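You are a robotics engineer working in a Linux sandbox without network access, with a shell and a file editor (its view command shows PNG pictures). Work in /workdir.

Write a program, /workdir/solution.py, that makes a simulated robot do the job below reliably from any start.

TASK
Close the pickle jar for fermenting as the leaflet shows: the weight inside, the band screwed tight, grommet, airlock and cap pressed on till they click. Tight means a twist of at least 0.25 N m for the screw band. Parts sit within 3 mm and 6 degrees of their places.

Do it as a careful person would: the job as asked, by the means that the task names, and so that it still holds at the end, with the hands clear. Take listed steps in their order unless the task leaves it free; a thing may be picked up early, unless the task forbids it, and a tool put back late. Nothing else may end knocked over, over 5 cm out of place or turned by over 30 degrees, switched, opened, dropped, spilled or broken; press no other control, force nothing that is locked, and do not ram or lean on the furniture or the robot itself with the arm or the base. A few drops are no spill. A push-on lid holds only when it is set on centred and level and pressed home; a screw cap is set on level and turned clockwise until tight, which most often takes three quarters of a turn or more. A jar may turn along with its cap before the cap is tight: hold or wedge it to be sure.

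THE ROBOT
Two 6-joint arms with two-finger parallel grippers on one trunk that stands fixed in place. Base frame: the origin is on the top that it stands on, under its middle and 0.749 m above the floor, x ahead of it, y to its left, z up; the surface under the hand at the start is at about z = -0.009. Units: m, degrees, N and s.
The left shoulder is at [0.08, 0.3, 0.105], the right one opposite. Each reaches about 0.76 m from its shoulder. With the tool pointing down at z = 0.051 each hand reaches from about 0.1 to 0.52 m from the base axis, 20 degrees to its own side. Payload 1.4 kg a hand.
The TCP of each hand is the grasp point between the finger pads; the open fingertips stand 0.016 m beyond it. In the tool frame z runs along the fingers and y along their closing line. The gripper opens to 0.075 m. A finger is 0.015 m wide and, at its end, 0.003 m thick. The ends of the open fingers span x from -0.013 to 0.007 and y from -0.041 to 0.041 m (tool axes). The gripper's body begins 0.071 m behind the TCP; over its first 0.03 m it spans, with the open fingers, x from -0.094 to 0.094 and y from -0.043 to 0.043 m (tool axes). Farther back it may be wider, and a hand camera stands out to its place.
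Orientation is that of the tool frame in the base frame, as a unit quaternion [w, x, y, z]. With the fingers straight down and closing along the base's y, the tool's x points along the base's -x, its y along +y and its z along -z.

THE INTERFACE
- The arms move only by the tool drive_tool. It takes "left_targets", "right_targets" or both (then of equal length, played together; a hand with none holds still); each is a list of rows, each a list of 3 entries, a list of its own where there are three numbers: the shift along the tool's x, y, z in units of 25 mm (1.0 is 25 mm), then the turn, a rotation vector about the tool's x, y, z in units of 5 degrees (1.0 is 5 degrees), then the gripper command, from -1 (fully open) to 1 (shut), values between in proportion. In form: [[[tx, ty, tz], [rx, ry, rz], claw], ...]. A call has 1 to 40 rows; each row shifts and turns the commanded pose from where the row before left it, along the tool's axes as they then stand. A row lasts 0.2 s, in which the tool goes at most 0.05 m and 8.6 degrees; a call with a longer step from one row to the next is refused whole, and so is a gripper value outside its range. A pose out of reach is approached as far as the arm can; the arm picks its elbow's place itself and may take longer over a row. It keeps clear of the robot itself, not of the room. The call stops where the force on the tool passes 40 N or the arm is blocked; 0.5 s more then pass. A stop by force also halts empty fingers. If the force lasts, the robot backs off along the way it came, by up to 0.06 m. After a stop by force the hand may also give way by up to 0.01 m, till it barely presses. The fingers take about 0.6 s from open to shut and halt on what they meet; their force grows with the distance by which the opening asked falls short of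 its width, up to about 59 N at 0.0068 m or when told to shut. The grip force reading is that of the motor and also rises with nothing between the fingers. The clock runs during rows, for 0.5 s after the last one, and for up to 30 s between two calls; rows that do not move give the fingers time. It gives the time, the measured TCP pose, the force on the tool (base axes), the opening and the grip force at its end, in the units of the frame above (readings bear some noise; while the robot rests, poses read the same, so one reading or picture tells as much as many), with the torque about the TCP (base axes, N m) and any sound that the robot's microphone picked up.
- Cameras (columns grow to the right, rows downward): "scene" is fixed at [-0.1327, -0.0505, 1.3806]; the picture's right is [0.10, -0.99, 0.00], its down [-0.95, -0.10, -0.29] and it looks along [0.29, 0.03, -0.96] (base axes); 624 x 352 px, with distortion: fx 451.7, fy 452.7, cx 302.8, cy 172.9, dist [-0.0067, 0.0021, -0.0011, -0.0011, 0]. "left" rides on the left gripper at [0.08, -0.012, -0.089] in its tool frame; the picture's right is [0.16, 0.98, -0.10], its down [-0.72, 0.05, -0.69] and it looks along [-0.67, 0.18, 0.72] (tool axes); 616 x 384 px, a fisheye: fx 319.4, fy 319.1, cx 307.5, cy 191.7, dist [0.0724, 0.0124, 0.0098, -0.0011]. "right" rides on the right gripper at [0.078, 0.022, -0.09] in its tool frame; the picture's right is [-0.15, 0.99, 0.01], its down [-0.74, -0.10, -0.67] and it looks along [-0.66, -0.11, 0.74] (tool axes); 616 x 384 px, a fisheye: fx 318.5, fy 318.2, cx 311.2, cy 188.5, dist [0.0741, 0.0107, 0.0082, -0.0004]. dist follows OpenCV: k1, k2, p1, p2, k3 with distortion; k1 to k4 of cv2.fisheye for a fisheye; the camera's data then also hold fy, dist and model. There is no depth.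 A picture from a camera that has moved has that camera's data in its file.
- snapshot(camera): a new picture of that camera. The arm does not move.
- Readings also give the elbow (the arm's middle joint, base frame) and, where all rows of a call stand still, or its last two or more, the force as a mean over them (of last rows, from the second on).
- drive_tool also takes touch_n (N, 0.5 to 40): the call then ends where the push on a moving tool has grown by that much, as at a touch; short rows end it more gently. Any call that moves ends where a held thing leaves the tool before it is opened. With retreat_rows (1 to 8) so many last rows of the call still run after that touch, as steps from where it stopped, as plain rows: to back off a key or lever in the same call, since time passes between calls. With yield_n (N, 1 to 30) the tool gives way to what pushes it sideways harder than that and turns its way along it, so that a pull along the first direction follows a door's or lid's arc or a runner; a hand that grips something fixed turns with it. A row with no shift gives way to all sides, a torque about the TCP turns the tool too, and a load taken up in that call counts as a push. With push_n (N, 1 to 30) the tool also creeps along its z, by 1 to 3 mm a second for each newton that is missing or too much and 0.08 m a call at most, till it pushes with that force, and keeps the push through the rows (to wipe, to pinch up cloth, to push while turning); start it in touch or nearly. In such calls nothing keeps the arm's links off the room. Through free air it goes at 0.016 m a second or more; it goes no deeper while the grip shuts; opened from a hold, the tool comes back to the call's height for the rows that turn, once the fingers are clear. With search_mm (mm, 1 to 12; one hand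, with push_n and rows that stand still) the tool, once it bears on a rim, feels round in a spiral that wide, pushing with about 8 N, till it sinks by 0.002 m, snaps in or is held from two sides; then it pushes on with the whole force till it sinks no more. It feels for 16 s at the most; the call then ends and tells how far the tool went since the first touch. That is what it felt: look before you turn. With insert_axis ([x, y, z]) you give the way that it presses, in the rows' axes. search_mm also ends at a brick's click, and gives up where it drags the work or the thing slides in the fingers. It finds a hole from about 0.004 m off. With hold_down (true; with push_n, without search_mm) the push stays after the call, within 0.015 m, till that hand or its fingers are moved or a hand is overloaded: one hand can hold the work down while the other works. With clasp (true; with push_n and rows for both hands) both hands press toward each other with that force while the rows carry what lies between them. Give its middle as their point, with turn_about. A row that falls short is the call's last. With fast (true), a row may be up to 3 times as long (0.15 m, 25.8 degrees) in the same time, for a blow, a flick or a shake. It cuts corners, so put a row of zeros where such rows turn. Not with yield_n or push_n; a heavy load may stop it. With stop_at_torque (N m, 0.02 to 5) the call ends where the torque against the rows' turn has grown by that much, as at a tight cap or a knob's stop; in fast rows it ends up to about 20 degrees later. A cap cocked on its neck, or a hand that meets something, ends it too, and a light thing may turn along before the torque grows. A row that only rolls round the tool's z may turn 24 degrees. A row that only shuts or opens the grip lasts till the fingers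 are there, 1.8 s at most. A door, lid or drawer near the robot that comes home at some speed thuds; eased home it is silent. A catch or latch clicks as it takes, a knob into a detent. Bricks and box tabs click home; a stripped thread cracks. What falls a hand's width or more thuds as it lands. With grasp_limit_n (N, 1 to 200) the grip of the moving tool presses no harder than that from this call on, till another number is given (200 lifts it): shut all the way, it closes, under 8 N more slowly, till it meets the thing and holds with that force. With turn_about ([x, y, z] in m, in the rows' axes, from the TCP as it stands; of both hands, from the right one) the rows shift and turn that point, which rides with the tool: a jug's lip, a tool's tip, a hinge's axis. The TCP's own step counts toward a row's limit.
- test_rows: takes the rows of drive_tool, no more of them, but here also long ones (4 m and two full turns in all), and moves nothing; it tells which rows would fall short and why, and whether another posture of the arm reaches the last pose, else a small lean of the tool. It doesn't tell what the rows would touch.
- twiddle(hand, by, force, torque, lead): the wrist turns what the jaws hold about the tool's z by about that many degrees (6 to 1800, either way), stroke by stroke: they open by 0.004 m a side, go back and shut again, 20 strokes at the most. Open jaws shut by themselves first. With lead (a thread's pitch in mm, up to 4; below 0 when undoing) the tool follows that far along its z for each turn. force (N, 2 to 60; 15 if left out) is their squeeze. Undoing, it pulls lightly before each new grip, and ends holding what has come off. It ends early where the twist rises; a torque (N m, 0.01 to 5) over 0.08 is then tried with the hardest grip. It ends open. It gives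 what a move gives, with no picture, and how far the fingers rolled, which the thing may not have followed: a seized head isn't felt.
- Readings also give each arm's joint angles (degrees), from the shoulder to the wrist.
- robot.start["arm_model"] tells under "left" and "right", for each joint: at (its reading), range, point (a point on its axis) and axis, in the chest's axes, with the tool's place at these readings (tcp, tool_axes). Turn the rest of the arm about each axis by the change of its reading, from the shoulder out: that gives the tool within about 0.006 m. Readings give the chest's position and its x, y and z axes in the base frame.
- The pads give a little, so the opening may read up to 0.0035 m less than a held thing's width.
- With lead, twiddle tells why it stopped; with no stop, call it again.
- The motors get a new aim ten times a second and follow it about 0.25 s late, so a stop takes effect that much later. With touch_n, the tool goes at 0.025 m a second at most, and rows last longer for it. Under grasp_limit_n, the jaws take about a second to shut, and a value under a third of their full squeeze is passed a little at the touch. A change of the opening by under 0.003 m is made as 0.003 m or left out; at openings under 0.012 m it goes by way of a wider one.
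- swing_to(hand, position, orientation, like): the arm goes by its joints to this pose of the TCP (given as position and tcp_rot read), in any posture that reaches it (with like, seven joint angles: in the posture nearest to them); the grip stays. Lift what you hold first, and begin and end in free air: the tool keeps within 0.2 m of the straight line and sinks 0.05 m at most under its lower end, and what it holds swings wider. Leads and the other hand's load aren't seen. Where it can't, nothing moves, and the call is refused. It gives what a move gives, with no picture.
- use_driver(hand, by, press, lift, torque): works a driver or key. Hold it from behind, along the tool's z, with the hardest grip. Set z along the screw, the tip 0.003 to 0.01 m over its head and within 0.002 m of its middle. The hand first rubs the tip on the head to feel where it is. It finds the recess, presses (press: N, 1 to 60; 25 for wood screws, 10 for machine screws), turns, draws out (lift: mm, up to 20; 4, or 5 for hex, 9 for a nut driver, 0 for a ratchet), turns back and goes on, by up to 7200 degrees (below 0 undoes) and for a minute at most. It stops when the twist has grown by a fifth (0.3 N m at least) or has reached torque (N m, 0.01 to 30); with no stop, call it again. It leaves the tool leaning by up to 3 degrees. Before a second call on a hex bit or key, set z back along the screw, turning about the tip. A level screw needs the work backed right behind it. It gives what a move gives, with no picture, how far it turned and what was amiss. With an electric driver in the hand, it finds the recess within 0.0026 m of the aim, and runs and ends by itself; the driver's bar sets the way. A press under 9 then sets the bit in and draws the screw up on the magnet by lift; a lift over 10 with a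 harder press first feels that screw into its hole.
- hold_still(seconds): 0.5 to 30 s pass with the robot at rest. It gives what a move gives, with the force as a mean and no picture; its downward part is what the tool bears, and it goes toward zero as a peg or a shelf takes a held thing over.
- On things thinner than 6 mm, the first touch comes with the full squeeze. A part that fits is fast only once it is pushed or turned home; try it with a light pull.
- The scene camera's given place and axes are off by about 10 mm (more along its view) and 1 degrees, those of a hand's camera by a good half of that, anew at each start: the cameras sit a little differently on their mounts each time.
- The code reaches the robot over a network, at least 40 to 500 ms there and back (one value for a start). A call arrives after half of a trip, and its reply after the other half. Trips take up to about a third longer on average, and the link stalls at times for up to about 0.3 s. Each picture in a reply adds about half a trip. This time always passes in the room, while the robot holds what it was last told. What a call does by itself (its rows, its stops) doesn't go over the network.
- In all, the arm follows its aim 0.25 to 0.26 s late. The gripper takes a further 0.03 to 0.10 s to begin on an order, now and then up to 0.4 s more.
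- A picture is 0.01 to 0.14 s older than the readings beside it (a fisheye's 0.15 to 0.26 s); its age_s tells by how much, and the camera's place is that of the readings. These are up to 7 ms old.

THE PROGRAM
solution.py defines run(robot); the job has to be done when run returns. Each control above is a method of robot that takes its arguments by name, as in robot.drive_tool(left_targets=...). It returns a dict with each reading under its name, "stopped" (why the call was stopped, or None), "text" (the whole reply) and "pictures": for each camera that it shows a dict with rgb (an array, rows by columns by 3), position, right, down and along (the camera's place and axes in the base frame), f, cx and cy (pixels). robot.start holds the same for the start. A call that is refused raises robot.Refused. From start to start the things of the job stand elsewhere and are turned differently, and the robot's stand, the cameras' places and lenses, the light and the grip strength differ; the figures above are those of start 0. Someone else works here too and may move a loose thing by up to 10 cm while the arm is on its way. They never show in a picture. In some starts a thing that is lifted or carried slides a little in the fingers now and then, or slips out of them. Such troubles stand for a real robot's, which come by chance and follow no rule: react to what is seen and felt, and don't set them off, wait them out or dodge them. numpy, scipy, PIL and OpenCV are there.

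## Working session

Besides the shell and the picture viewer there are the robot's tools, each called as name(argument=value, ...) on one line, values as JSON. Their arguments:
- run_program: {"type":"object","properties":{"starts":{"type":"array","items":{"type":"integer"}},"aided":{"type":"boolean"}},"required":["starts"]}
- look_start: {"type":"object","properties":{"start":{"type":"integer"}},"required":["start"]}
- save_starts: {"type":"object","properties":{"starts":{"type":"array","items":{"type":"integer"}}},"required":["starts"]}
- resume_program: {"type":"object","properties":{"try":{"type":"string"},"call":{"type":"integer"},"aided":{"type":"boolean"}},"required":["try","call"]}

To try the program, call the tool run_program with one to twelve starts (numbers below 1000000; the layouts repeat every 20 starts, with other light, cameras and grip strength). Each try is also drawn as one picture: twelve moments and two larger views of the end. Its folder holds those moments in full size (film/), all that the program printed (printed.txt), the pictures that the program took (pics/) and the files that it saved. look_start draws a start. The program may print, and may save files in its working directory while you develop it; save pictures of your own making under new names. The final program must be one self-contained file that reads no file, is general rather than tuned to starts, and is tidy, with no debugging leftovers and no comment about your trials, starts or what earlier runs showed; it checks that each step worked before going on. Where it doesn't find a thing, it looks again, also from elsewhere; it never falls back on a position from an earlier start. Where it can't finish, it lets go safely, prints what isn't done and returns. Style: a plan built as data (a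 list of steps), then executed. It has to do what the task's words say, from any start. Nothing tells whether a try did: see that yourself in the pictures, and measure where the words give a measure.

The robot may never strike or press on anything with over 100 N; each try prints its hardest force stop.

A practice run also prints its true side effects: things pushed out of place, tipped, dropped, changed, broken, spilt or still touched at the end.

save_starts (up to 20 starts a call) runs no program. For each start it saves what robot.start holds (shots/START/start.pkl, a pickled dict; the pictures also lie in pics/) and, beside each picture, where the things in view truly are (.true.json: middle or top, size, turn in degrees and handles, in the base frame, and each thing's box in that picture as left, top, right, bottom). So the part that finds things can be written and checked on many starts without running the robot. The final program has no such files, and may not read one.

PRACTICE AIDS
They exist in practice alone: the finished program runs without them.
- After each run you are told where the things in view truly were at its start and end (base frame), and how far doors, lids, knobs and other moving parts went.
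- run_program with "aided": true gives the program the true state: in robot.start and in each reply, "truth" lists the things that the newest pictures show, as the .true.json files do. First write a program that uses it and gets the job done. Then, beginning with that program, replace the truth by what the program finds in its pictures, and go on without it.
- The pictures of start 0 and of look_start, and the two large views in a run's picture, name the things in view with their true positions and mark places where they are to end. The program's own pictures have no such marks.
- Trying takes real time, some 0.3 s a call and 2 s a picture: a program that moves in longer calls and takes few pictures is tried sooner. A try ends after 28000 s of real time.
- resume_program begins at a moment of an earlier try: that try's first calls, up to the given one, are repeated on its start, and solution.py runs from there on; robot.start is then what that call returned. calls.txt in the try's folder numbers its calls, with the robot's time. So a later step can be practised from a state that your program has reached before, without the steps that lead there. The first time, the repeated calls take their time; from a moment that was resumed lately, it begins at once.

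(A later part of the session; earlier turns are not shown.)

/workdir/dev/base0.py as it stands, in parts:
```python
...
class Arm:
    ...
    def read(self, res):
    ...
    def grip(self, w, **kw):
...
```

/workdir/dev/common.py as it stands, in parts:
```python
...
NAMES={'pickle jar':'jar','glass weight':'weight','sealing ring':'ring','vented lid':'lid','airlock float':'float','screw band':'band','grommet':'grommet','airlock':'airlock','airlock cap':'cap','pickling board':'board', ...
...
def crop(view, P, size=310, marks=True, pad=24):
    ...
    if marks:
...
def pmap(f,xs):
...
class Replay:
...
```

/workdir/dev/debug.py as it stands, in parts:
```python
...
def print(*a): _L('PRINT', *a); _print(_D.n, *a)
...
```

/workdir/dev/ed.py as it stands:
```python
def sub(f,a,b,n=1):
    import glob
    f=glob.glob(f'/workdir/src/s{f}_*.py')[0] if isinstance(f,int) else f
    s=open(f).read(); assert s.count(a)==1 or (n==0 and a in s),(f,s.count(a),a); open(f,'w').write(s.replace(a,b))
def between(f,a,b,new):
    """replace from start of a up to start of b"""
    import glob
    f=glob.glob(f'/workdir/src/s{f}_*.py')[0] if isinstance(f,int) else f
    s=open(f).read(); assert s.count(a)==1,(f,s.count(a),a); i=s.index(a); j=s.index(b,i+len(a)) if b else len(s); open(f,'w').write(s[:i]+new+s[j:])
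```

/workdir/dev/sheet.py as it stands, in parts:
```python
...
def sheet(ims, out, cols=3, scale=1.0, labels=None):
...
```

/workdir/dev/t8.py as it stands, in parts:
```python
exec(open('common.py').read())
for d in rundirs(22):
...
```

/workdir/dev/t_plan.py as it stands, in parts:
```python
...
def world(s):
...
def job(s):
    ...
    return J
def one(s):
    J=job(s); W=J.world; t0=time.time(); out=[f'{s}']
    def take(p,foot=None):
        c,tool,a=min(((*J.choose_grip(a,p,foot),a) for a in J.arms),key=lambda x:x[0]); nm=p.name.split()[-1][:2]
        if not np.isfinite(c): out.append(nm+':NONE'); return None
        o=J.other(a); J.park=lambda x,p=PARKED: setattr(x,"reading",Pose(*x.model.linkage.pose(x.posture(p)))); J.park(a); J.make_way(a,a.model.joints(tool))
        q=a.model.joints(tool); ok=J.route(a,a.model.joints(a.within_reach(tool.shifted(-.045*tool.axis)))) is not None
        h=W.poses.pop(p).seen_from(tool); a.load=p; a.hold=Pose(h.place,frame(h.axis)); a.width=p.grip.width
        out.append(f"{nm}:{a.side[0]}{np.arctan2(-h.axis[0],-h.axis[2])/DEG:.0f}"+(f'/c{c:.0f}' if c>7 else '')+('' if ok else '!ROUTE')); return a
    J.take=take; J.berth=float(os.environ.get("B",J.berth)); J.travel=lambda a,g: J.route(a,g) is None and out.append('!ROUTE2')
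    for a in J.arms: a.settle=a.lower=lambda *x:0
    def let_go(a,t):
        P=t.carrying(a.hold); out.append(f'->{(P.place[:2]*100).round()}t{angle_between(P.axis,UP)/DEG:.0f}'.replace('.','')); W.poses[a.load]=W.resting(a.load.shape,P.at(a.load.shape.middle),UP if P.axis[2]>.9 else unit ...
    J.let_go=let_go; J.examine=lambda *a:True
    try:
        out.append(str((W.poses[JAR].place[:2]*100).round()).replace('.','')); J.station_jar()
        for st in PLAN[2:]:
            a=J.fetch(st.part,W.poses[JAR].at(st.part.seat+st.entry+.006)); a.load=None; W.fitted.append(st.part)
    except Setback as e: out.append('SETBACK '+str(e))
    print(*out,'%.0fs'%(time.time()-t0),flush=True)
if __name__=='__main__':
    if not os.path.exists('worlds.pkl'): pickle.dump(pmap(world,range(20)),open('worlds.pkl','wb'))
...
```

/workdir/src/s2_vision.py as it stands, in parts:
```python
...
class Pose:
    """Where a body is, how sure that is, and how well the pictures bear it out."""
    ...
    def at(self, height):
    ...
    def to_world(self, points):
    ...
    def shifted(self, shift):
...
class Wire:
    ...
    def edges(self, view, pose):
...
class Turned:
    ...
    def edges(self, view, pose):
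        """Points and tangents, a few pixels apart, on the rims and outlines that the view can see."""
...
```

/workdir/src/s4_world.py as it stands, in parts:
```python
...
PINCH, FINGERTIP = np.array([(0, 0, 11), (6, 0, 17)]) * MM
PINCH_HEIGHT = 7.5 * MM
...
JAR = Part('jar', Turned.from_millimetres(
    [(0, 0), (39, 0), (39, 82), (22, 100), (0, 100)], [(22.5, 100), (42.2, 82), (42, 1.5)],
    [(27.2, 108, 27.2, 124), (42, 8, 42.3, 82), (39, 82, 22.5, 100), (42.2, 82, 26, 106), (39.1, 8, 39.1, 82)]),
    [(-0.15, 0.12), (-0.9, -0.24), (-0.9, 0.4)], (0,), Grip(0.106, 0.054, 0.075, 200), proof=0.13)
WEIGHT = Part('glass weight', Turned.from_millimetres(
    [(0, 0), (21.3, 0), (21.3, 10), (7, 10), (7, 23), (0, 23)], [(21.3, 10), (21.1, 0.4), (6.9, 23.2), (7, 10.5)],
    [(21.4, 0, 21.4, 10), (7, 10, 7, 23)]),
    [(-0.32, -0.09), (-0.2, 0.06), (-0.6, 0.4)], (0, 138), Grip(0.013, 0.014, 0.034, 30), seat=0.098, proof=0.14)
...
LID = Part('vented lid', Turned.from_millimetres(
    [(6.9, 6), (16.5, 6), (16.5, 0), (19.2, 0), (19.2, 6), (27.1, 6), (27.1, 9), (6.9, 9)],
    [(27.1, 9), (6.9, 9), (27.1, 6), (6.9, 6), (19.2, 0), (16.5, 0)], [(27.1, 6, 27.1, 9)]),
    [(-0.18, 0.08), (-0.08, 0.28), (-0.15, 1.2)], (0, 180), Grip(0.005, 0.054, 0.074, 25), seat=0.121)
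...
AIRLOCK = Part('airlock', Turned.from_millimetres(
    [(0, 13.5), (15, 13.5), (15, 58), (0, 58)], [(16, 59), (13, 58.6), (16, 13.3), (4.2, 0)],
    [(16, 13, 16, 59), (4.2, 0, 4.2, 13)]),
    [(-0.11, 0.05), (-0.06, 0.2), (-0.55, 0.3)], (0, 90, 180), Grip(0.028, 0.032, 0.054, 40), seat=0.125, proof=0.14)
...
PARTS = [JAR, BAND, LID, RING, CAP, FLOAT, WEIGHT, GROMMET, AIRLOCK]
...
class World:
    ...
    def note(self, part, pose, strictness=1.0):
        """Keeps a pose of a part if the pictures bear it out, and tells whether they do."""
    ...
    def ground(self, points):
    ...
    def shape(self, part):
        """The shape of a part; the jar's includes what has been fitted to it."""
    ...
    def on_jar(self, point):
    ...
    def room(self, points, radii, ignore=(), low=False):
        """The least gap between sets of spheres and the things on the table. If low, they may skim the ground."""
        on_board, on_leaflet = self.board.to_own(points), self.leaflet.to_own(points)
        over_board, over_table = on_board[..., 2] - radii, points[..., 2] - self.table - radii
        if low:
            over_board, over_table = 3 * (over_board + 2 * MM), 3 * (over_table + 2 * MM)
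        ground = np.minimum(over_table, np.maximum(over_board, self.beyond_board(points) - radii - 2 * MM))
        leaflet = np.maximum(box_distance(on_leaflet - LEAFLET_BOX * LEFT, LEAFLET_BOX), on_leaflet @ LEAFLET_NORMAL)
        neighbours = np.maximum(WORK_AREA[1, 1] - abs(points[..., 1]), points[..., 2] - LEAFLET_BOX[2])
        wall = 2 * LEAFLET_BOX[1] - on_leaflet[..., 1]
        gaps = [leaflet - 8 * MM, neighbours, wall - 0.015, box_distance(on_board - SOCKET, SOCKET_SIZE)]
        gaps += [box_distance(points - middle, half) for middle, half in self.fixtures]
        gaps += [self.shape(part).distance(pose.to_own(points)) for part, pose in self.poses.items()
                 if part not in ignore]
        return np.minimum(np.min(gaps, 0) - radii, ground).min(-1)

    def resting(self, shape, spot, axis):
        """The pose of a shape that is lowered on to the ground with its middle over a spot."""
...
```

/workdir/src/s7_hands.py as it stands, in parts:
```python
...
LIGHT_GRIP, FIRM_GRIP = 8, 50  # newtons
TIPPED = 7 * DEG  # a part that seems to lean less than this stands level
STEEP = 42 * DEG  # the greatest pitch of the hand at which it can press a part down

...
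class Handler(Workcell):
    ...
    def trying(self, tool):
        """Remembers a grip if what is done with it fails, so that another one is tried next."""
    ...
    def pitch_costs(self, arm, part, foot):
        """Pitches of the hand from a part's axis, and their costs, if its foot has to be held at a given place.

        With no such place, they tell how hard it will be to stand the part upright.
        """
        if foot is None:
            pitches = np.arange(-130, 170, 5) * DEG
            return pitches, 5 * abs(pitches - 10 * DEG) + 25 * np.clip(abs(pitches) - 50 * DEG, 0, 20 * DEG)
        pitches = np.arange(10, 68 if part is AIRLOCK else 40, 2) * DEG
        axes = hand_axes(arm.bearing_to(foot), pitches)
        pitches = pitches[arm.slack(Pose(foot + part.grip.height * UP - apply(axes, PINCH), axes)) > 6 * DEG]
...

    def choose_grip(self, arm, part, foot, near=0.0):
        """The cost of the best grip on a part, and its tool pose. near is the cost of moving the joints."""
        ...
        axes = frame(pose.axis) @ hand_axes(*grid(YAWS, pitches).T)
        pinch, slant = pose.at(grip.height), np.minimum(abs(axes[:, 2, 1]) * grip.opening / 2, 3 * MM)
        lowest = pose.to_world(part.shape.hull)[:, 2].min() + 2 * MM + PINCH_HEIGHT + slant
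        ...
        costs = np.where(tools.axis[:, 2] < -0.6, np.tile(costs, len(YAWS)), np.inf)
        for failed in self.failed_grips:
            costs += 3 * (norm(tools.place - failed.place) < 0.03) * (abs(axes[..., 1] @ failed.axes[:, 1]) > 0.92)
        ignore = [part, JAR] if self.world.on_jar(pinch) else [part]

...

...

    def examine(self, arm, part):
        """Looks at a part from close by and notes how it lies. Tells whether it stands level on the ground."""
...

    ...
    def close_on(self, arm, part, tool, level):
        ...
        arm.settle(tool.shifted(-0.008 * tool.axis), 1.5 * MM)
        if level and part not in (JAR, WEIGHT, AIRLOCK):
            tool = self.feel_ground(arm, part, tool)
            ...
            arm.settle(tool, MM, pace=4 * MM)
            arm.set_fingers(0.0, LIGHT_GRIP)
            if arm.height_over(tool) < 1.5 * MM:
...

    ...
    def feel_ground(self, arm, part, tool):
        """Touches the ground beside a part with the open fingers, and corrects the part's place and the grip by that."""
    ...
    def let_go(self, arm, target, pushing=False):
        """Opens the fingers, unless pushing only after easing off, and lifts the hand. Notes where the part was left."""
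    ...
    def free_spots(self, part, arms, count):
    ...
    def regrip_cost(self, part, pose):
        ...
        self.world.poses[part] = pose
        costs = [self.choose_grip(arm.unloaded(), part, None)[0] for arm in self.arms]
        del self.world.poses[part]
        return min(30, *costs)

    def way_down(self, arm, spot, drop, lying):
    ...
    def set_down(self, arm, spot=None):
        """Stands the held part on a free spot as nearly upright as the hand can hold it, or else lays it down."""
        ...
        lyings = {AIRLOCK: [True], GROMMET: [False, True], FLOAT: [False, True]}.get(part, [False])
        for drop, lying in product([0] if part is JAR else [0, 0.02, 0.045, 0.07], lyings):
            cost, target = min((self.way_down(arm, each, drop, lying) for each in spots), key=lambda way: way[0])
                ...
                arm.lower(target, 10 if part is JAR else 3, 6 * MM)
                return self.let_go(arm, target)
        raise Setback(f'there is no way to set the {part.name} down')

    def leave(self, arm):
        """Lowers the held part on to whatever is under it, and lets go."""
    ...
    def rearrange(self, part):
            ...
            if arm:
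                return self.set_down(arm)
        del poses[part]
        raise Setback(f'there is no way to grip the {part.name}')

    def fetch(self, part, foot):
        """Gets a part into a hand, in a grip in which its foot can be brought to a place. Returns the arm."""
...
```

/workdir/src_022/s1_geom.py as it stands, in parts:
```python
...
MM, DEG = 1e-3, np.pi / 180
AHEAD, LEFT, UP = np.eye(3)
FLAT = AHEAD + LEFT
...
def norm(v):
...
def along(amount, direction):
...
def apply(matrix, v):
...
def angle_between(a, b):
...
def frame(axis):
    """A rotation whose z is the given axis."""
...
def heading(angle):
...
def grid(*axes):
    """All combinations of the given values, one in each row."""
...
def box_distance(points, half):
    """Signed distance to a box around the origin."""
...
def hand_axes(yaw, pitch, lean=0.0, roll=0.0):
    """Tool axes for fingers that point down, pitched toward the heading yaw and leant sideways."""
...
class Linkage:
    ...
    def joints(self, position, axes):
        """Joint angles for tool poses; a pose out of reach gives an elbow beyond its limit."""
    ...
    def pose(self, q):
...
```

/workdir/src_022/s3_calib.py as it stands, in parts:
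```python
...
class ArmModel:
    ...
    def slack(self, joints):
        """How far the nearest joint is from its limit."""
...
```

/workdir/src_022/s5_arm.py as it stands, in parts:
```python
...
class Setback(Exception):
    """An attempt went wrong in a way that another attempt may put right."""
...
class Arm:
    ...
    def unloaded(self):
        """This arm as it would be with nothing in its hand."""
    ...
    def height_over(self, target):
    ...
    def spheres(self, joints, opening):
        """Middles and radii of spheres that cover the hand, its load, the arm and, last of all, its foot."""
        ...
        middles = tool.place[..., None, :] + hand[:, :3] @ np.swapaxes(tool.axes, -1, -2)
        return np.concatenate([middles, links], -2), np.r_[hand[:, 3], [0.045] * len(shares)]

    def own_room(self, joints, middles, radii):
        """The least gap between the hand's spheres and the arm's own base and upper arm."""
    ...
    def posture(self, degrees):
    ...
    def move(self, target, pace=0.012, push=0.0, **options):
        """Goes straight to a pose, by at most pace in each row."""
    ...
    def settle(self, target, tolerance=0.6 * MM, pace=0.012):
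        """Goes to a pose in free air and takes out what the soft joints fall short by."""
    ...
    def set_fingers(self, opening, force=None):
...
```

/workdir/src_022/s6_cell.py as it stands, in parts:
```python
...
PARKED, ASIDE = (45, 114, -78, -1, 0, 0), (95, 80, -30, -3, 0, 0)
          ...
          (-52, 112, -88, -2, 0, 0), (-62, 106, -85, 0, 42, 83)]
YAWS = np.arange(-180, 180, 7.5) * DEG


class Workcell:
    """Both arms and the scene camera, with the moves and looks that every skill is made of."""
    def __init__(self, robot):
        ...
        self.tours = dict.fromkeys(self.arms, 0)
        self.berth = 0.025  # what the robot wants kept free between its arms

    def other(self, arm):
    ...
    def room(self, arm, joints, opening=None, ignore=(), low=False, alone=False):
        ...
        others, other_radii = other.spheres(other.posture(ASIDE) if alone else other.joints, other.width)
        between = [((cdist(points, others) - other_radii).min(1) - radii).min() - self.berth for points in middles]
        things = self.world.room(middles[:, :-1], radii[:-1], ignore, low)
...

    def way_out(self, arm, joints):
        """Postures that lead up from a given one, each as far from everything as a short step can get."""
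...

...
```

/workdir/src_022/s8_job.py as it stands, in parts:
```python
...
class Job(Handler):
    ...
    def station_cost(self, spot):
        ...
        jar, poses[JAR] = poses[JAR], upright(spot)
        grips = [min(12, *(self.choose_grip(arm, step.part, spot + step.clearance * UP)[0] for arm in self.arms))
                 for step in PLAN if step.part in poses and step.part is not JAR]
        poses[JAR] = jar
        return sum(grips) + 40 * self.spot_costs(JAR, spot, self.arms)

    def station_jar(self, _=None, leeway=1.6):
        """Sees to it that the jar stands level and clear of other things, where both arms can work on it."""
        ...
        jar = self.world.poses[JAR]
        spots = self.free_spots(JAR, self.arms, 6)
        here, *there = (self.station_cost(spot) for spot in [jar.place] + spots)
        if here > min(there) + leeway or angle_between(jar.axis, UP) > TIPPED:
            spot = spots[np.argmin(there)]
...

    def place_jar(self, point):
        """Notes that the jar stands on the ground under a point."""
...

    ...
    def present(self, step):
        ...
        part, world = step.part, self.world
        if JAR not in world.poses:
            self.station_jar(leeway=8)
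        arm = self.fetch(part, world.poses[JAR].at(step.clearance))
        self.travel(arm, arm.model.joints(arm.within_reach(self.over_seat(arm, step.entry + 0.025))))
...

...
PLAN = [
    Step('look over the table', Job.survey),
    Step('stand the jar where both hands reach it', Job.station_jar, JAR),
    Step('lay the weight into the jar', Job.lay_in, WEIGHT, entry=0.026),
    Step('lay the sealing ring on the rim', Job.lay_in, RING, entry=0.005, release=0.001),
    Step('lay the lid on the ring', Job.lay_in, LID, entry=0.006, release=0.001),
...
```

```bash
cd /workdir/dev; cat > e.py <<'E'
from ed import *
sub(5,"""        return np.concatenate([middles, links], -2)""","""        droop = 0.25 * np.minimum(0, hand[:, 0]) * np.maximum(0, tool.axes[..., 2, :1])  # of a hand that is pitched back
        return np.concatenate([middles + along(droop, UP), links], -2)""")
sub(4,"""        \"\"\"The least gap between sets of spheres and the things on the table. If low, they may skim the ground.\"\"\"
""","""        \"\"\"The least gap between sets of spheres and the things on the table. Those that are low may skim the ground.\"\"\"
""")
between(4,"        over_board, over_table = on_board[..., 2] - radii","        ground = np.minimum(over_table","""        heights = np.array([on_board[..., 2], points[..., 2] - self.table]) - radii
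        over_board, over_table = np.where(low, 3 * (heights + 2 * MM), heights)
""")
between(6,"        between = [((cdist","    def way_out",'''        berth = BERTH if alone else self.berth
        between = [((cdist(points, others) - other_radii).min(1) - radii).min() - berth for points in middles]
        as_read = middles + (arm.model.linkage.pose(joints)[0] - arm.model.pose(joints).place)[:, None]
        guards = [(box_distance(as_read - each.model.linkage.base, GUARD) - radii)[:, radii < 0.045].min(1)
                  for each in self.arms]
        things = self.world.room(middles[:, :-1], radii[:-1], ignore, low & (radii[:-1] < 0.02))
        return np.min([things, arm.own_room(joints, middles, radii), between, *guards], 0)

''')
sub(6,"        self.berth = 0.025  # what the robot wants kept free between its arms\n","        self.berth = BERTH\n")
sub(6,"YAWS = np.arange(-180, 180, 7.5) * DEG\n","""YAWS = np.arange(-180, 180, 7.5) * DEG
# What the robot wants kept free: a gap between its arms, and a box of this half size round the base of each.
BERTH, GUARD = 0.022, np.array([0.042, 0.1, 0.066])
""")
between(7,"        pinch, slant = pose.at","        for failed in self.failed_grips",'''        slant = np.minimum(abs(axes[:, 2, 1]) * grip.opening / 2, (3 + 3 * norm(pose.axis * FLAT) ** 2) * MM)
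        pinch, lowest = pose.at(grip.height), pose.to_world(part.shape.hull)[:, 2].min() + 2 * MM + PINCH_HEIGHT + slant
        tools = Pose(pinch - apply(axes, PINCH + arm.sign * grip.offset * LEFT), axes)
        tools = tools.shifted(along(np.maximum(0, lowest - pinch[2]), UP))
        from_above = (axes[:, 2, 2] < -0.6) & (axes[:, 2, 0] < (0.42 if grip.offset else 0.65))
        costs = np.where(from_above, np.tile(costs, len(YAWS)) + 150 * slant, np.inf)
''')
between(7,"        if level and part not in (JAR, WEIGHT, AIRLOCK):","            arm.set_fingers(0.0, LIGHT_GRIP)",'''        if level and part not in (JAR, WEIGHT, AIRLOCK) and -0.65 < tool.axes[2, 0] < 0.45:
            tool = self.feel_ground(arm, part, tool)
        else:
            arm.move(tool, pace=4 * MM)
            if arm.force[2] > 9 and arm.height_over(tool) < 4 * MM:
                tool = tool.shifted((arm.height_over(tool) + MM) * UP)
        for _ in range(3):
            arm.settle(tool, MM, pace=4 * MM)
''')
E
python e.py; python t_plan.py 2>&1 | cut -c1-200 | sort -n
```

```text
0 [30 16] we:NONE we:l-5 ->[23 -3]t0 we:l10 ri:l10 li:l10 ba:l10 gr:l10 ai:l12 fl:l22 ca:l18 22s
1 [31 10] ja:l10 ->[25  6]t0 we:l10 ri:l10 li:l10 ba:l10 gr:l10 ai:l16 fl:r26 ca:l20 24s
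2 [35  4] ja:l10 ->[27  1]t0 we:l12 ri:l10 li:l10 ba:l34 gr:r14 ai:r18 fl:r30 ca:r22 19s
3 [20 13] ja:l10 ->[26  7]t0 we:l10 ri:l10 li:l10 ba:l10 gr:r22 ai:r22 fl:l24 ca:r24 25s
4 [15  6] ja:l10 ->[24  2]t0 we:l10 ri:l10 li:r10 ba:l10 gr:l10 ai:r16 fl:NONE fl:r75/c18 ->[39 -1]t25 fl:r24 ca:r20 26s
5 [34  7] ja:l12 ->[28  0]t0 we:l12 ri:l10 li:NONE li:l-25 ->[26 14]t5 li:l12 ba:l24 gr:r22 ai:r18 fl:l24 ca:r22 27s
6 [41  5] ja:l14 ->[29 13]t0 we:l12 ri:l10 li:r28 ba:l14 gr:l14 ai:l18 fl:l28 ca:l24 22s
7 [41 19] ja:l10 ->[24  0]t0 we:r18 ri:l10 li:NONE li:l-35 ->[26 14]t5 li:l10 ba:r28 gr:l10 ai:l16 fl:r24 ca:r20 25s
8 [ 30 -18] ja:r28 ->[25 18]t0 we:l10 ri:l10 li:l10 ba:l10 gr:l10 ai:l14 fl:l24 ca:l24 21s
9 [18 18] ja:l10 ->[27  8]t0 we:l12 ri:l10 li:l10 ba:l12 gr:l12 ai:r22 fl:r28 ca:r26 21s
10 [22  4] we:NONE we:l-0 ->[44 30]t0 we:l10 ri:r12 li:l10 ba:l10 gr:r22 ai:r18 fl:r26 ca:l20 27s
11 [ 23 -18] ja:r20 ->[25 11]t0 we:l10 ri:l10 li:l10 ba:l10 gr:l10 ai:l16 fl:l24 ca:l20 25s
12 [30 -9] ja:r14 ->[28  0]t0 we:l12 ri:l12 li:l12 ba:l12 gr:l24 ai:r20 fl:r28 ca:r24 22s
13 [28 16] ja:l10 ->[25 18]t0 we:l10 ri:l10 li:NONE li:NONE SETBACK there is no way to grip the vented lid 21s
14 [28  7] ja:l10 ->[29  0]t0 we:r24 ri:l10 li:l12 ba:l22 gr:r12 ai:r20 fl:r24 ca:r22 27s
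15 [ 27 -15] ja:r14 ->[28  4]t0 we:l12 ri:l10 li:l10 ba:l12 gr:r14 ai:r20 fl:r26 ca:r22 23s
16 [40  4] ja:l12 ->[28  3]t0 we:r28 ri:l12 li:l12 ba:l14 gr:r16 ai:r22 fl:l30 ca:r26 20s
17 [28 -4] we:r12 ri:l14 li:r10 ba:l16 gr:r10 ai:r16 fl:r24 ca:r20 23s
18 [44 13] ja:l18 ->[25 -9]t0 we:l20 ri:r10 li:r10 ba:l20 gr:r10 ai:r14 fl:r24 ca:r20 21s
19 [20 -5] ja:l10 ->[23  0]t0 we:l12 ri:l10 li:l10 ba:l12 gr:l12 ai:r18 fl:l28 ca:r22 23s
```

```bash
cd /workdir/dev; cat > t17.py <<'E'
import sys; A=sys.argv[1:]; sys.argv=sys.argv[:1]
exec(open('t_plan.py').read().split("def one")[0])
def show(J,part):
  W=J.world; pose,grip=W.poses[part],part.grip; print('at',(pose.place*1e3).round(),[ (a.model.errors[8:11]*1e3).round() for a in J.arms])
  for arm in J.arms:
    G=grid(YAWS,np.arange(-50,55,5)*DEG); axes=frame(pose.axis)@hand_axes(*G.T); tools=Pose(pose.at(grip.height)-apply(axes,PINCH),axes)
    q=arm.model.joints(tools); ok=np.flatnonzero(arm.model.slack(q)>2*DEG); tools=tools[ok]; o=J.other(arm); out=[]
    for t in (tools,tools.shifted(-.025*tools.axis)):
        q=arm.model.joints(t); m,r=arm.spheres(q,grip.opening); m2,r2=o.spheres(o.posture(ASIDE),o.width)
        ar=m+(arm.model.linkage.pose(q)[0]-arm.model.pose(q).place)[:,None]
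        out.append([W.room(m[:,:-1],r[:-1],[part],r[:-1]<.02),arm.own_room(q,m,r),[((cdist(p,m2)-r2).min(1)-r).min()-BERTH for p in m],np.min([(box_distance(ar-e.model.linkage.base,GUARD)-r)[:,r<.045].min(1) for e in J.arms],0)])
    g=np.min(out,0).T*1e3; q=arm.model.joints(tools)
    for i in np.argsort(-g.min(1))[:5]: print(arm.side,'pitch',round(G[ok[i],1]/DEG),np.degrees(q[i]).round(),'things/own/other/guard',g[i].round())
show(job(13),LID)
for r in (20,22):
    R=Replay(r,53); R.at([l for l in R.looks if l['world'] and len(l['world']['fitted'])==2][0]); show(R.job,LID)
E
python t17.py; python pic.py 22:53:150 22:53:10
```

```text
at [139. 212.   8.] [array([-6.,  4., -1.]), array([11., -4., -1.])]
left pitch 0 [ -37.  112. -130.   19.   -1.  -30.] things/own/other/guard [  2.  -2. 367.  25.]
left pitch -40 [ -70.   71. -111.    4.   11.   16.] things/own/other/guard [ -2.   0. 241.  -0.]
left pitch -35 [ -73.   77. -115.    7.   12.   20.] things/own/other/guard [  1.   0. 257.  -2.]
left pitch -5 [ -36.  105. -127.   17.   -3.  -22.] things/own/other/guard [ -3.  -2. 362.  31.]
left pitch -25 [ -70.   87. -120.   11.    9.   25.] things/own/other/guard [  1.  -3. 300.  -3.]
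right pitch 35 [ 76.  46. -51.  31.  29. -53.] things/own/other/guard [ -1. 202.  52.  -3.]
right pitch 30 [ 78.  43. -44.  25.  24. -53.] things/own/other/guard [  9. 188.  41.  -5.]
right pitch 20 [ 80.  31. -20.   5.  17. -61.] things/own/other/guard [ -6. 128.  16.  -6.]
right pitch 25 [ 79.  39. -36.  18.  20. -53.] things/own/other/guard [  9. 171.  31.  -7.]
right pitch 30 [ 78.  45. -49.  30.  22. -45.] things/own/other/guard [  2. 204.  41.  -7.]
at [135. 211.   8.] [array([-7.,  3., -0.]), array([10., -3., -0.])]
left pitch -20 [ -29.   91. -121.   13.   -8.  -21.] things/own/other/guard [ 22.  23. 366.  43.]
left pitch -25 [ -32.   84. -117.   10.   -8.  -16.] things/own/other/guard [ 21.  22. 358.  42.]
left pitch -25 [ -28.   85. -118.   11.  -10.  -19.] things/own/other/guard [ 21.  28. 367.  42.]
left pitch -25 [ -25.   87. -120.   11.  -11.  -23.] things/own/other/guard [ 21.  25. 374.  38.]
left pitch -30 [ -31.   79. -114.    8.   -9.  -14.] things/own/other/guard [ 20.  24. 357.  41.]
right pitch -25 [ 70.  31. -30.   6.  24.  92.] things/own/other/guard [ 21. 139.  17.  12.]
right pitch -30 [ 69.  31. -32.   7.  29.  91.] things/own/other/guard [ 20. 141.  26.  11.]
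right pitch -35 [ 67.  30. -34.   9.  34.  89.] things/own/other/guard [ 16. 141.  35.  11.]
right pitch 40 [ 74.  32. -27.   6.  39. -82.] things/own/other/guard [ 10. 133.  40.   8.]
right pitch -20 [ 71.  31. -28.   4.  19.  94.] things/own/other/guard [ 23. 134.   8.  12.]
at [135. 211.   8.] [array([-8.,  3., -1.]), array([10., -3.,  0.])]
left pitch 0 [ -38.  112. -130.   19.   -2.  -24.] things/own/other/guard [ -5.  -3. 361.  34.]
left pitch 5 [ -41.  117. -132.   21.    1.  -26.] things/own/other/guard [  6.  -6. 362.  27.]
left pitch -35 [ -77.   79. -118.    9.   14.   23.] things/own/other/guard [ -3.   4. 257.  -6.]
left pitch -30 [ -76.   85. -120.   11.   12.   25.] things/own/other/guard [ -3.   3. 278.  -6.]
left pitch -40 [ -78.   74. -116.    7.   15.   21.] things/own/other/guard [ -3.   5. 237.  -7.]
right pitch 30 [ 78.  43. -45.  25.  24. -53.] things/own/other/guard [ -7. 189.  39.  -7.]
right pitch 35 [ 77.  49. -58.  38.  25. -45.] things/own/other/guard [ -4. 219.  49.  -8.]
right pitch 25 [ 79.  39. -37.  19.  20. -53.] things/own/other/guard [ -6. 172.  28.  -9.]
right pitch 30 [ 78.  46. -50.  31.  21. -45.] things/own/other/guard [  7. 204.  39.  -9.]
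right pitch 30 [ 79.  48. -54.  36.  18. -37.] things/own/other/guard [ -1. 219.  38. -10.]Traceback (most recent call last):
  File "/workdir/dev/pic.py", line 5, in <module>
    r,s,n=a.split(':'); R=Replay(int(r),s); v=R.at(int(n)); W=R.job.world; im=None
                                              ~~~~^^^^^^^^
  File "<string>", line 70, in at
StopIteration
```

View /workdir/v/a.png

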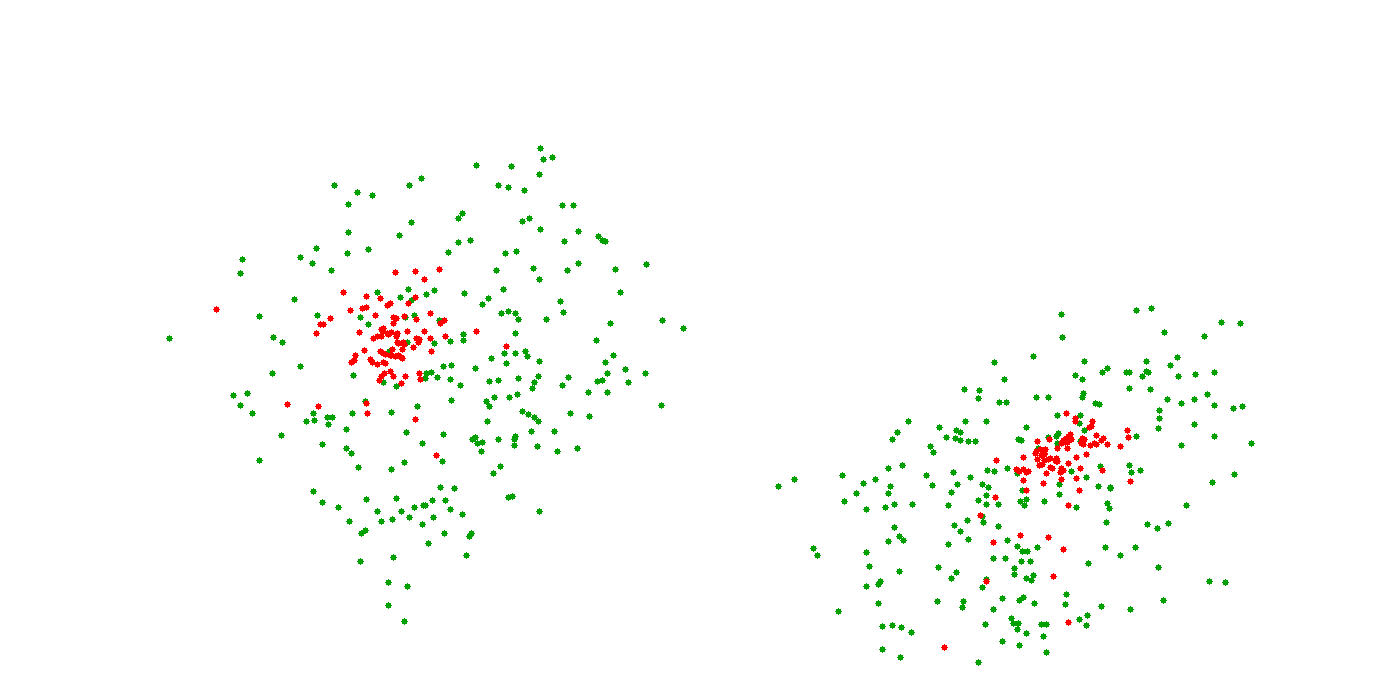

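```bash
cd /workdir/dev; cat > e.py <<'E'
from ed import *
between(8,"        grips = [min(12, *(self.choose_grip","        poses[JAR] = jar\n",'''        grips = [self.fetch_cost(step.part, spot + step.clearance * UP)
                 for step in PLAN if step.part in poses and step.part is not JAR]
''')
sub(8,"spots = self.free_spots(JAR, self.arms, 6)","spots = self.free_spots(JAR, self.arms, 8)")
sub(8,"""        if JAR not in world.poses:
            self.station_jar(leeway=8)
""","""        if JAR not in world.poses or self.hemmed_in(step):
            self.station_jar(leeway=8)
""")
sub(8,"    def place_jar(self",'''    def hemmed_in(self, step):
        """Tells whether a step's part cannot be gripped where it lies, while the jar could still make room for that."""
        poses = self.world.poses
        loose = step.part in poses and not self.world.on_jar(poses[step.part].place)
        return loose and self.fetch_cost(step.part, poses[JAR].at(step.clearance)) >= HOPELESS

    def place_jar(self''')
sub(8,"Tells whether a step's part cannot be gripped where it lies, while the jar could still make room for that.","Tells whether a step's part lies on the table where it cannot be gripped.")
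sub(8,"        if here > min(there) + leeway or angle_between(jar.axis, UP) > TIPPED:","        if AIRLOCK not in self.world.fitted and (here > min(there) + leeway or angle_between(jar.axis, UP) > TIPPED):")
sub(7,"    def examine(self",'''    def fetch_cost(self, part, foot=None):
        """How hard it is to get a part into a good grip, at once or by way of setting it down elsewhere."""
        cost = min(HOPELESS, *(self.choose_grip(arm.unloaded(), part, foot)[0] for arm in self.arms))
        return cost if foot is None or cost < 8 else min(cost, 6 + self.fetch_cost(part))

    def examine(self''')
sub(7,"""        costs = [self.choose_grip(arm.unloaded(), part, None)[0] for arm in self.arms]
        del self.world.poses[part]
        return min(30, *costs)
""","""        cost = self.fetch_cost(part)
        del self.world.poses[part]
        return cost
""")
sub(7,"STEEP = 42","HOPELESS = 30  # the cost of a part that cannot be gripped at all\nSTEEP = 42")
E
python e.py; python t_plan.py 0 4 5 7 10 13 17 19 2>&1 | cut -c1-200 | sort -n
```

```text
0 [30 16] we:NONE we:l-5 ->[23 -3]t0 we:l10 ri:l10 li:l10 ba:l10 gr:l10 ai:l12 fl:l22 ca:l18 33s
4 [15  6] ja:l10 ->[24  2]t0 we:l10 ri:l10 li:r10 ba:l10 gr:l10 ai:r16 fl:NONE fl:r75/c18 ->[39 -1]t25 fl:r24 ca:r20 36s
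5 [34  7] ja:l12 ->[28  0]t0 we:l12 ri:l10 li:NONE li:l-25 ->[26 14]t5 li:l12 ba:l24 gr:r22 ai:r18 fl:l24 ca:r22 37s
7 [41 19] ja:l10 ->[24  0]t0 we:r18 ri:l10 li:NONE li:l-35 ->[26 14]t5 li:l10 ba:r28 gr:l10 ai:l16 fl:r24 ca:r20 41s
10 [22  4] we:NONE we:l-0 ->[44 30]t0 we:l10 ri:r12 li:l10 ba:l10 gr:r22 ai:r18 fl:r26 ca:l20 39s
13 [28 16] ja:l22 ->[ 29 -13]t0 we:r10 ri:l22 li:r38/c9 ba:l24 gr:l24 ai:r10 fl:r20 ca:r14 33s
17 [28 -4] we:r12 ri:l14 li:r10 ba:l16 gr:r10 ai:r16 fl:r24 ca:r20 28s
19 [20 -5] ja:l10 ->[23  0]t0 we:l12 ri:l10 li:l10 ba:l12 gr:l12 ai:r18 fl:l28 ca:r22 28s
```

```bash
cd /workdir/dev; cat > t_flip.py <<'E'
src=open('t_plan.py').read()
src=src.replace("def one(s):\n","def one(x):\n    s,pi,rest,yaw,where=x\n").replace("out=[f'{s}']","out=[f'{s} {PARTS[pi].name} {rest} {where}']")
i=src.index("        out.append(str((W.poses[JAR]"); j=src.index("    except Setback")
src=src[:i]+'''        p=PARTS[pi]; st=[t for t in PLAN if t.part is p][0]
        for t in PLAN[2:PLAN.index(st)]: del W.poses[t.part]; W.fitted.append(t.part)
        W.poses[p]=W.resting(p.shape,W.poses[JAR].place+np.r_[where,0],np.cos(rest*DEG)*UP+np.sin(rest*DEG)*heading(yaw*DEG))
        J.fetch(p,W.poses[JAR].at(st.clearance))
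'''+src[j:src.index("if __name__")]
exec(src)
rng=np.random.default_rng(int(sys.argv[1])); X=[]
for i,p in enumerate(PARTS):
    for r in p.rests[1:]:
        if len(sys.argv)>2 and p.name.split()[-1] not in sys.argv[2:]: continue
        for k in range(2): X.append((17,i,r,rng.uniform(0,360),(rng.uniform(.08,.16)*heading(rng.uniform(0,3.5))[:2]).round(2)))
pmap(one,X)
E
python t_flip.py 0 | cut -c1-220 | sort
```

```text
17 airlock 180 [-0.1   0.05] ai:NONE ai:l-130/c23 ->[29 14]t100 ai:l50/c9 11s
17 airlock 180 [-0.11  0.05] ai:NONE ai:l-130/c22 ->[29 14]t100 ai:l50/c9 11s
17 airlock 90 [-0.03  0.15] ai:r62/c11 0s
17 airlock 90 [-0.12 -0.04] ai:NONE ai:r85/c16 ->[30  8]t90 ai:r50/c10 12s
17 airlock cap 180 [0.06 0.11] ca:NONE ca:l160/c23 SETBACK there is no way to set the airlock cap down 0s
17 airlock cap 180 [0.1  0.05] ca:NONE ca:l155/c23 SETBACK there is no way to set the airlock cap down 0s
17 airlock cap 90 [-0.09  0.1 ] ca:NONE ca:l115/c20 ->[27  9]t55 ca:NONE ca:l100/c18 ->[26 13]t45 ca:NONE ca:r-50/c10 ->[26 13]t5 ca:l24 3s
17 airlock cap 90 [-0.1  -0.04] ca:NONE ca:r-45 ->[ 43 -25]t5 ca:r20 1s
17 airlock float 180 [-0.06  0.08] fl:NONE fl:l-130/c22 ->[27 13]t100 fl:NONE fl:l-40 ->[26 13]t10 fl:l28 12s
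17 airlock float 180 [0.02 0.1 ] fl:NONE fl:l155/c23 ->[41 17]t110 fl:NONE fl:l50 ->[41 18]t0 fl:l28 12s
17 airlock float 90 [-0.15 -0.02] fl:NONE fl:l-60/c16 ->[28  8]t90 fl:NONE fl:l-45 ->[27 13]t20 fl:l28 13s
17 airlock float 90 [0.05 0.11] fl:NONE fl:l-50 ->[28  8]t90 fl:NONE fl:l-45 ->[27 13]t20 fl:l28 13s
17 glass weight 138 [-0.14  0.06] we:NONE we:r125/c20 ->[27  9]t45 we:NONE we:l60/c10 ->[28  9]t5 we:r10 2s
17 glass weight 138 [0.15 0.03] we:NONE we:l-100/c20 ->[27  9]t45 we:NONE we:l60/c10 ->[28  9]t5 we:r10 2s
17 grommet 180 [-0.13 -0.01] gr:NONE gr:l165/c24 ->[25 13]t110 gr:NONE gr:l55/c7 ->[27  9]t0 gr:r10 23s
17 grommet 180 [0.04 0.15] gr:NONE gr:l160/c22 ->[25 13]t110 gr:NONE gr:l55/c7 ->[27  9]t0 gr:r10 12s
17 grommet 52 [-0.    0.09] gr:r26/c7 0s
17 grommet 52 [0.1  0.02] gr:NONE gr:r-30/c9 ->[27  9]t5 gr:r10 2s
17 grommet 90 [-0.07  0.07] gr:NONE gr:l-45/c8 ->[26 13]t5 gr:r10 3s
17 grommet 90 [0.09 0.03] gr:NONE gr:l-90/c19 ->[42 18]t90 gr:NONE gr:l-50 ->[26 13]t10 gr:r10 12s
17 screw band 180 [-0.05  0.13] ba:NONE ba:l145/c23 ->[26 10]t55 ba:NONE ba:l60/c10 ->[27 10]t5 ba:r10 2s
17 screw band 180 [0.15 0.  ] ba:NONE ba:l155/c24 SETBACK there is no way to set the screw band down 0s
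17 screw band 90 [-0.14 -0.01] ba:NONE ba:l100/c18 ->[27 10]t40 ba:NONE ba:l80/c17 ->[27 10]t25 ba:r10 2s
17 screw band 90 [0.1  0.01] ba:NONE ba:l-90/c22 ->[26 15]t35 ba:NONE ba:r-45 ->[26 10]t5 ba:r10 2s
17 sealing ring 180 [-0.09  0.1 ] ri:NONE ri:l-130/c23 ->[43 26]t60 ri:NONE ri:l-60/c13 ->[43 30]t20 ri:l14 2s
17 sealing ring 180 [0.11 0.01] ri:NONE ri:r160/c24 SETBACK there is no way to set the sealing ring down 0s
17 vented lid 180 [-0.05  0.14] li:NONE li:l155/c23 SETBACK there is no way to set the vented lid down 0s
17 vented lid 180 [-0.07  0.05] li:NONE li:l-130/c22 ->[43 30]t60 li:NONE li:l55/c8 ->[27 10]t5 li:r10 2s
```

```bash
cd /workdir/dev; cat > e.py <<'E'
from ed import *
sub(7,"""            pitches = np.arange(-130, 170, 5) * DEG
            return pitches, 5 * abs(pitches - 10 * DEG) + 25 * np.clip(abs(pitches) - 50 * DEG, 0, 20 * DEG)
""","""            pitches = np.arange(-145, 170, 5)
            return pitches * DEG, abs(pitches - 10) / 12 + np.interp(abs(pitches), (50, 70, 135, 170), (0, 9, 9, 17))
""")
sub(7,"""                return self.let_go(arm, target)
        raise Setback(f'there is no way to set the {part.name} down')
""","""                return self.let_go(arm, target)
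        self.leave(arm)
        raise Setback(f'there is no way to stand the {part.name} up')
""")
sub(7,"""            if arm:
                return self.set_down(arm)
""","""            if arm:
                with self.trying(arm.tool):
                    return self.set_down(arm)
""")
sub(7,"failed.place) < 0.03)","failed.place) < 0.04)")
sub(7,"HOPELESS = 30","HOPELESS = 40")
E
python e.py; python t_flip.py 1 cap band ring lid | cut -c1-220 | sort; python t_flip.py 2 cap band ring lid | cut -c1-220 | sort | grep 180
```

```text
17 airlock cap 180 [-0.05  0.07] ca:NONE ca:l-135/c21 ->[26 13]t55 ca:NONE ca:l50 ->[27  9]t0 ca:l24 2s
17 airlock cap 180 [-0.13 -0.01] ca:NONE ca:r-140/c25 ->[ 21 -46]t171 SETBACK there is no way to stand the airlock cap up 1s
17 airlock cap 90 [-0.04  0.13] ca:NONE ca:l60/c13 ->[27  9]t10 ca:l24 1s
17 airlock cap 90 [-0.09 -0.02] ca:NONE ca:r55/c11 ->[ 43 -25]t5 ca:r20 1s
17 screw band 180 [-0.04  0.11] ba:NONE ba:l-135/c21 ->[25 14]t55 ba:NONE ba:l55/c8 ->[27 10]t5 ba:r10 2s
17 screw band 180 [-0.04  0.13] ba:NONE ba:l-135/c21 ->[25 14]t55 ba:NONE ba:l55/c8 ->[27 10]t5 ba:r10 2s
17 screw band 90 [0.01 0.1 ] ba:NONE ba:l70/c16 ->[27 10]t15 ba:r10 1s
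17 screw band 90 [0.14 0.08] ba:NONE ba:r-45/c8 ->[26 10]t5 ba:r10 1s
17 sealing ring 180 [-0.09  0.05] ri:NONE ri:l-135/c21 ->[19 47]t171 SETBACK there is no way to stand the sealing ring up 0s
17 sealing ring 180 [-0.11 -0.03] ri:NONE ri:r-140/c24 ->[ 35 -24]t60 ri:NONE ri:l-45/c7 ->[43 30]t5 ri:l14 1s
17 vented lid 180 [0.01 0.09] li:NONE li:l-130/c22 ->[43 30]t60 li:NONE li:l55/c8 ->[27 10]t5 li:r10 2s
17 vented lid 180 [0.07 0.12] li:NONE li:l-140/c23 ->[27 10]t60 li:NONE li:l60/c10 ->[27 10]t10 li:r10 2s
17 airlock cap 180 [-0.11  0.1 ] ca:NONE ca:l-140/c24 ->[21 46]t176 SETBACK there is no way to stand the airlock cap up 0s
17 airlock cap 180 [0.02 0.13] ca:NONE ca:l-135/c22 ->[26 13]t55 ca:NONE ca:l50 ->[27  9]t0 ca:l24 2s
17 screw band 180 [0.05 0.07] ba:NONE ba:l-140/c24 ->[25 14]t55 ba:NONE ba:l55/c8 ->[27 10]t5 ba:r10 2s
17 screw band 180 [0.11 0.06] ba:NONE ba:l-140/c24 ->[25 14]t55 ba:NONE ba:l55/c8 ->[27 10]t5 ba:r10 2s
17 sealing ring 180 [-0.14  0.06] ri:NONE ri:l-140/c24 ->[19 47]t176 SETBACK there is no way to stand the sealing ring up 0s
17 sealing ring 180 [0.03 0.09] ri:NONE ri:l-140/c23 ->[19 47]t176 SETBACK there is no way to stand the sealing ring up 0s
17 vented lid 180 [-0.12  0.11] li:NONE li:l-135/c24 ->[27 10]t55 li:NONE li:l60/c10 ->[27 10]t10 li:r10 2s
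17 vented lid 180 [0.01 0.13] li:NONE li:l-130/c23 ->[43 30]t60 li:NONE li:l55/c8 ->[27 10]t5 li:r10 2s
```

```bash
cd /workdir/dev; python - <<'E'
from ed import *
sub(7,"[0, 0.02, 0.045, 0.07]","[0, 0.02, 0.045, 0.07, 0.09]")
E
python t_flip.py 2 cap ring | cut -c1-220 | sort | grep 180; (time python t_twin.py 20 22) > tw0.txt 2>&1; grep -v 'float' tw0.txt | cut -c1-120
```

```text
17 airlock cap 180 [-0.12  0.11] ca:NONE ca:l-140/c24 ->[26 13]t55 ca:NONE ca:l50 ->[27  9]t0 ca:l24 2s
17 airlock cap 180 [0.01 0.13] ca:NONE ca:l-135/c21 ->[26 13]t55 ca:NONE ca:l50 ->[27  9]t0 ca:l24 2s
17 sealing ring 180 [-0.1   0.03] ri:NONE ri:l-135/c24 ->[29 10]t60 ri:NONE ri:l65/c12 ->[29 10]t15 ri:r10 2s
17 sealing ring 180 [-0.11  0.07] ri:NONE ri:l-140/c23 ->[29 10]t60 ri:NONE ri:l65/c12 ->[29 10]t15 ri:r10 2s
323
jar 020:34 49 0 0 0.39 [-0.4  0.3  5. ] closed
sealing ring 020:34 100 3 0 0.84 [-65.4  -9.6 -13.1] closed
airlock cap 020:43 721 178 180 0.7 [ 0.7 -0.1 -0.4] open
glass weight 020:50 29 16 24 0.43 [0.5 0.2 0.2] closed
glass weight 022:61 65 52 0 0.1 [79.6 52.1 11.6] closed
glass weight 022:61 67 148 0 0.38 [ 0.4 -0.2 -0.4] open
screw band 022:75 259 177 180 0.48 [ 0.1 -0.4  0.5] open
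screw band 022:75 269 180 180 0.35 [-0.5 -0.   0.1] open
airlock cap 022:75 622 48 0 0.51 [ -5.5 -11.1 -13.3] closed
airlock cap 022:75 626 46 0 0.5 [-0.8 -1.5 -1.9] open
airlock cap 022:75 630 2 0 0.5 [ -7.2 -16.7 -15. ] closed
airlock cap 022:75 632 13 0 0.64 [ 0.1 -0.  -0.1] closed
airlock 022:77 534 86 90 0.33 [-0.  -0.1 -0.3] closed
airlock 022:77 536 88 90 0.27 [-0.2  0.   0.2] closed
airlock 022:77 538 89 90 0.35 [0.5 0.3 0.1] closed
airlock 022:77 540 87 90 0.31 [ 0.1  0.  -0.4] closed
airlock 022:77 542 89 90 0.31 [-0.4 -0.   0.5] closed
airlock 022:77 544 88 90 0.25 [ 0.  -0.   0.3] closed
airlock 022:77 546 89 90 0.32 [-0.2 -0.5 -0.2] closed
airlock 022:77 548 92 90 0.25 [-0.1 -0.1  0.4] closed
airlock 022:77 550 89 90 0.32 [ 0.2 -0.1 -0.2] closed
airlock 022:77 653 90 90 0.28 [ 0.1  0.4 -0.1] closed

real	1m7.673s
user	2m9.592s
sys	0m2.888s
```

```bash
cd /workdir/dev; cat > t18.py <<'E'
exec(open('common.py').read())
I=[]
for a in sys.argv[1:]:
    r,s,*ns=a.split(':'); R=Replay(int(r),s)
    for n in ns:
        v=R.at(int(n)); J=R.job; W=J.world; J.look=lambda a:v; got=[]; note=W.note; W.note=lambda part,pose,*a:(got.append(pose),note(part,pose,*a))[1]
        p=min(W.poses,key=lambda p:norm(W.poses[p].at(p.grip.height)-v.arm.tool.at(.056)))
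        try: J.examine(v.arm,p)
        except Setback: pass
        im=crop(v,p.shape.edges(v,got[-1])[0],260,pad=50); cv2.putText(im,f"{n} s{got[-1].support:.2f} t{angle_between(got[-1].axis,UP)/DEG:.0f}/{v.T[NAMES.get(p.name,p.name)]['tilt']}",(2,12),0,.45,(0,255,0),1); I.append(im)
sheet(I,'/workdir/v/a.png',6)
E
python t18.py 22:61:65:67 22:75:622:626:630:632 22:77:534:536:538:544:653 20:34:100
```

```text
(no output)
```

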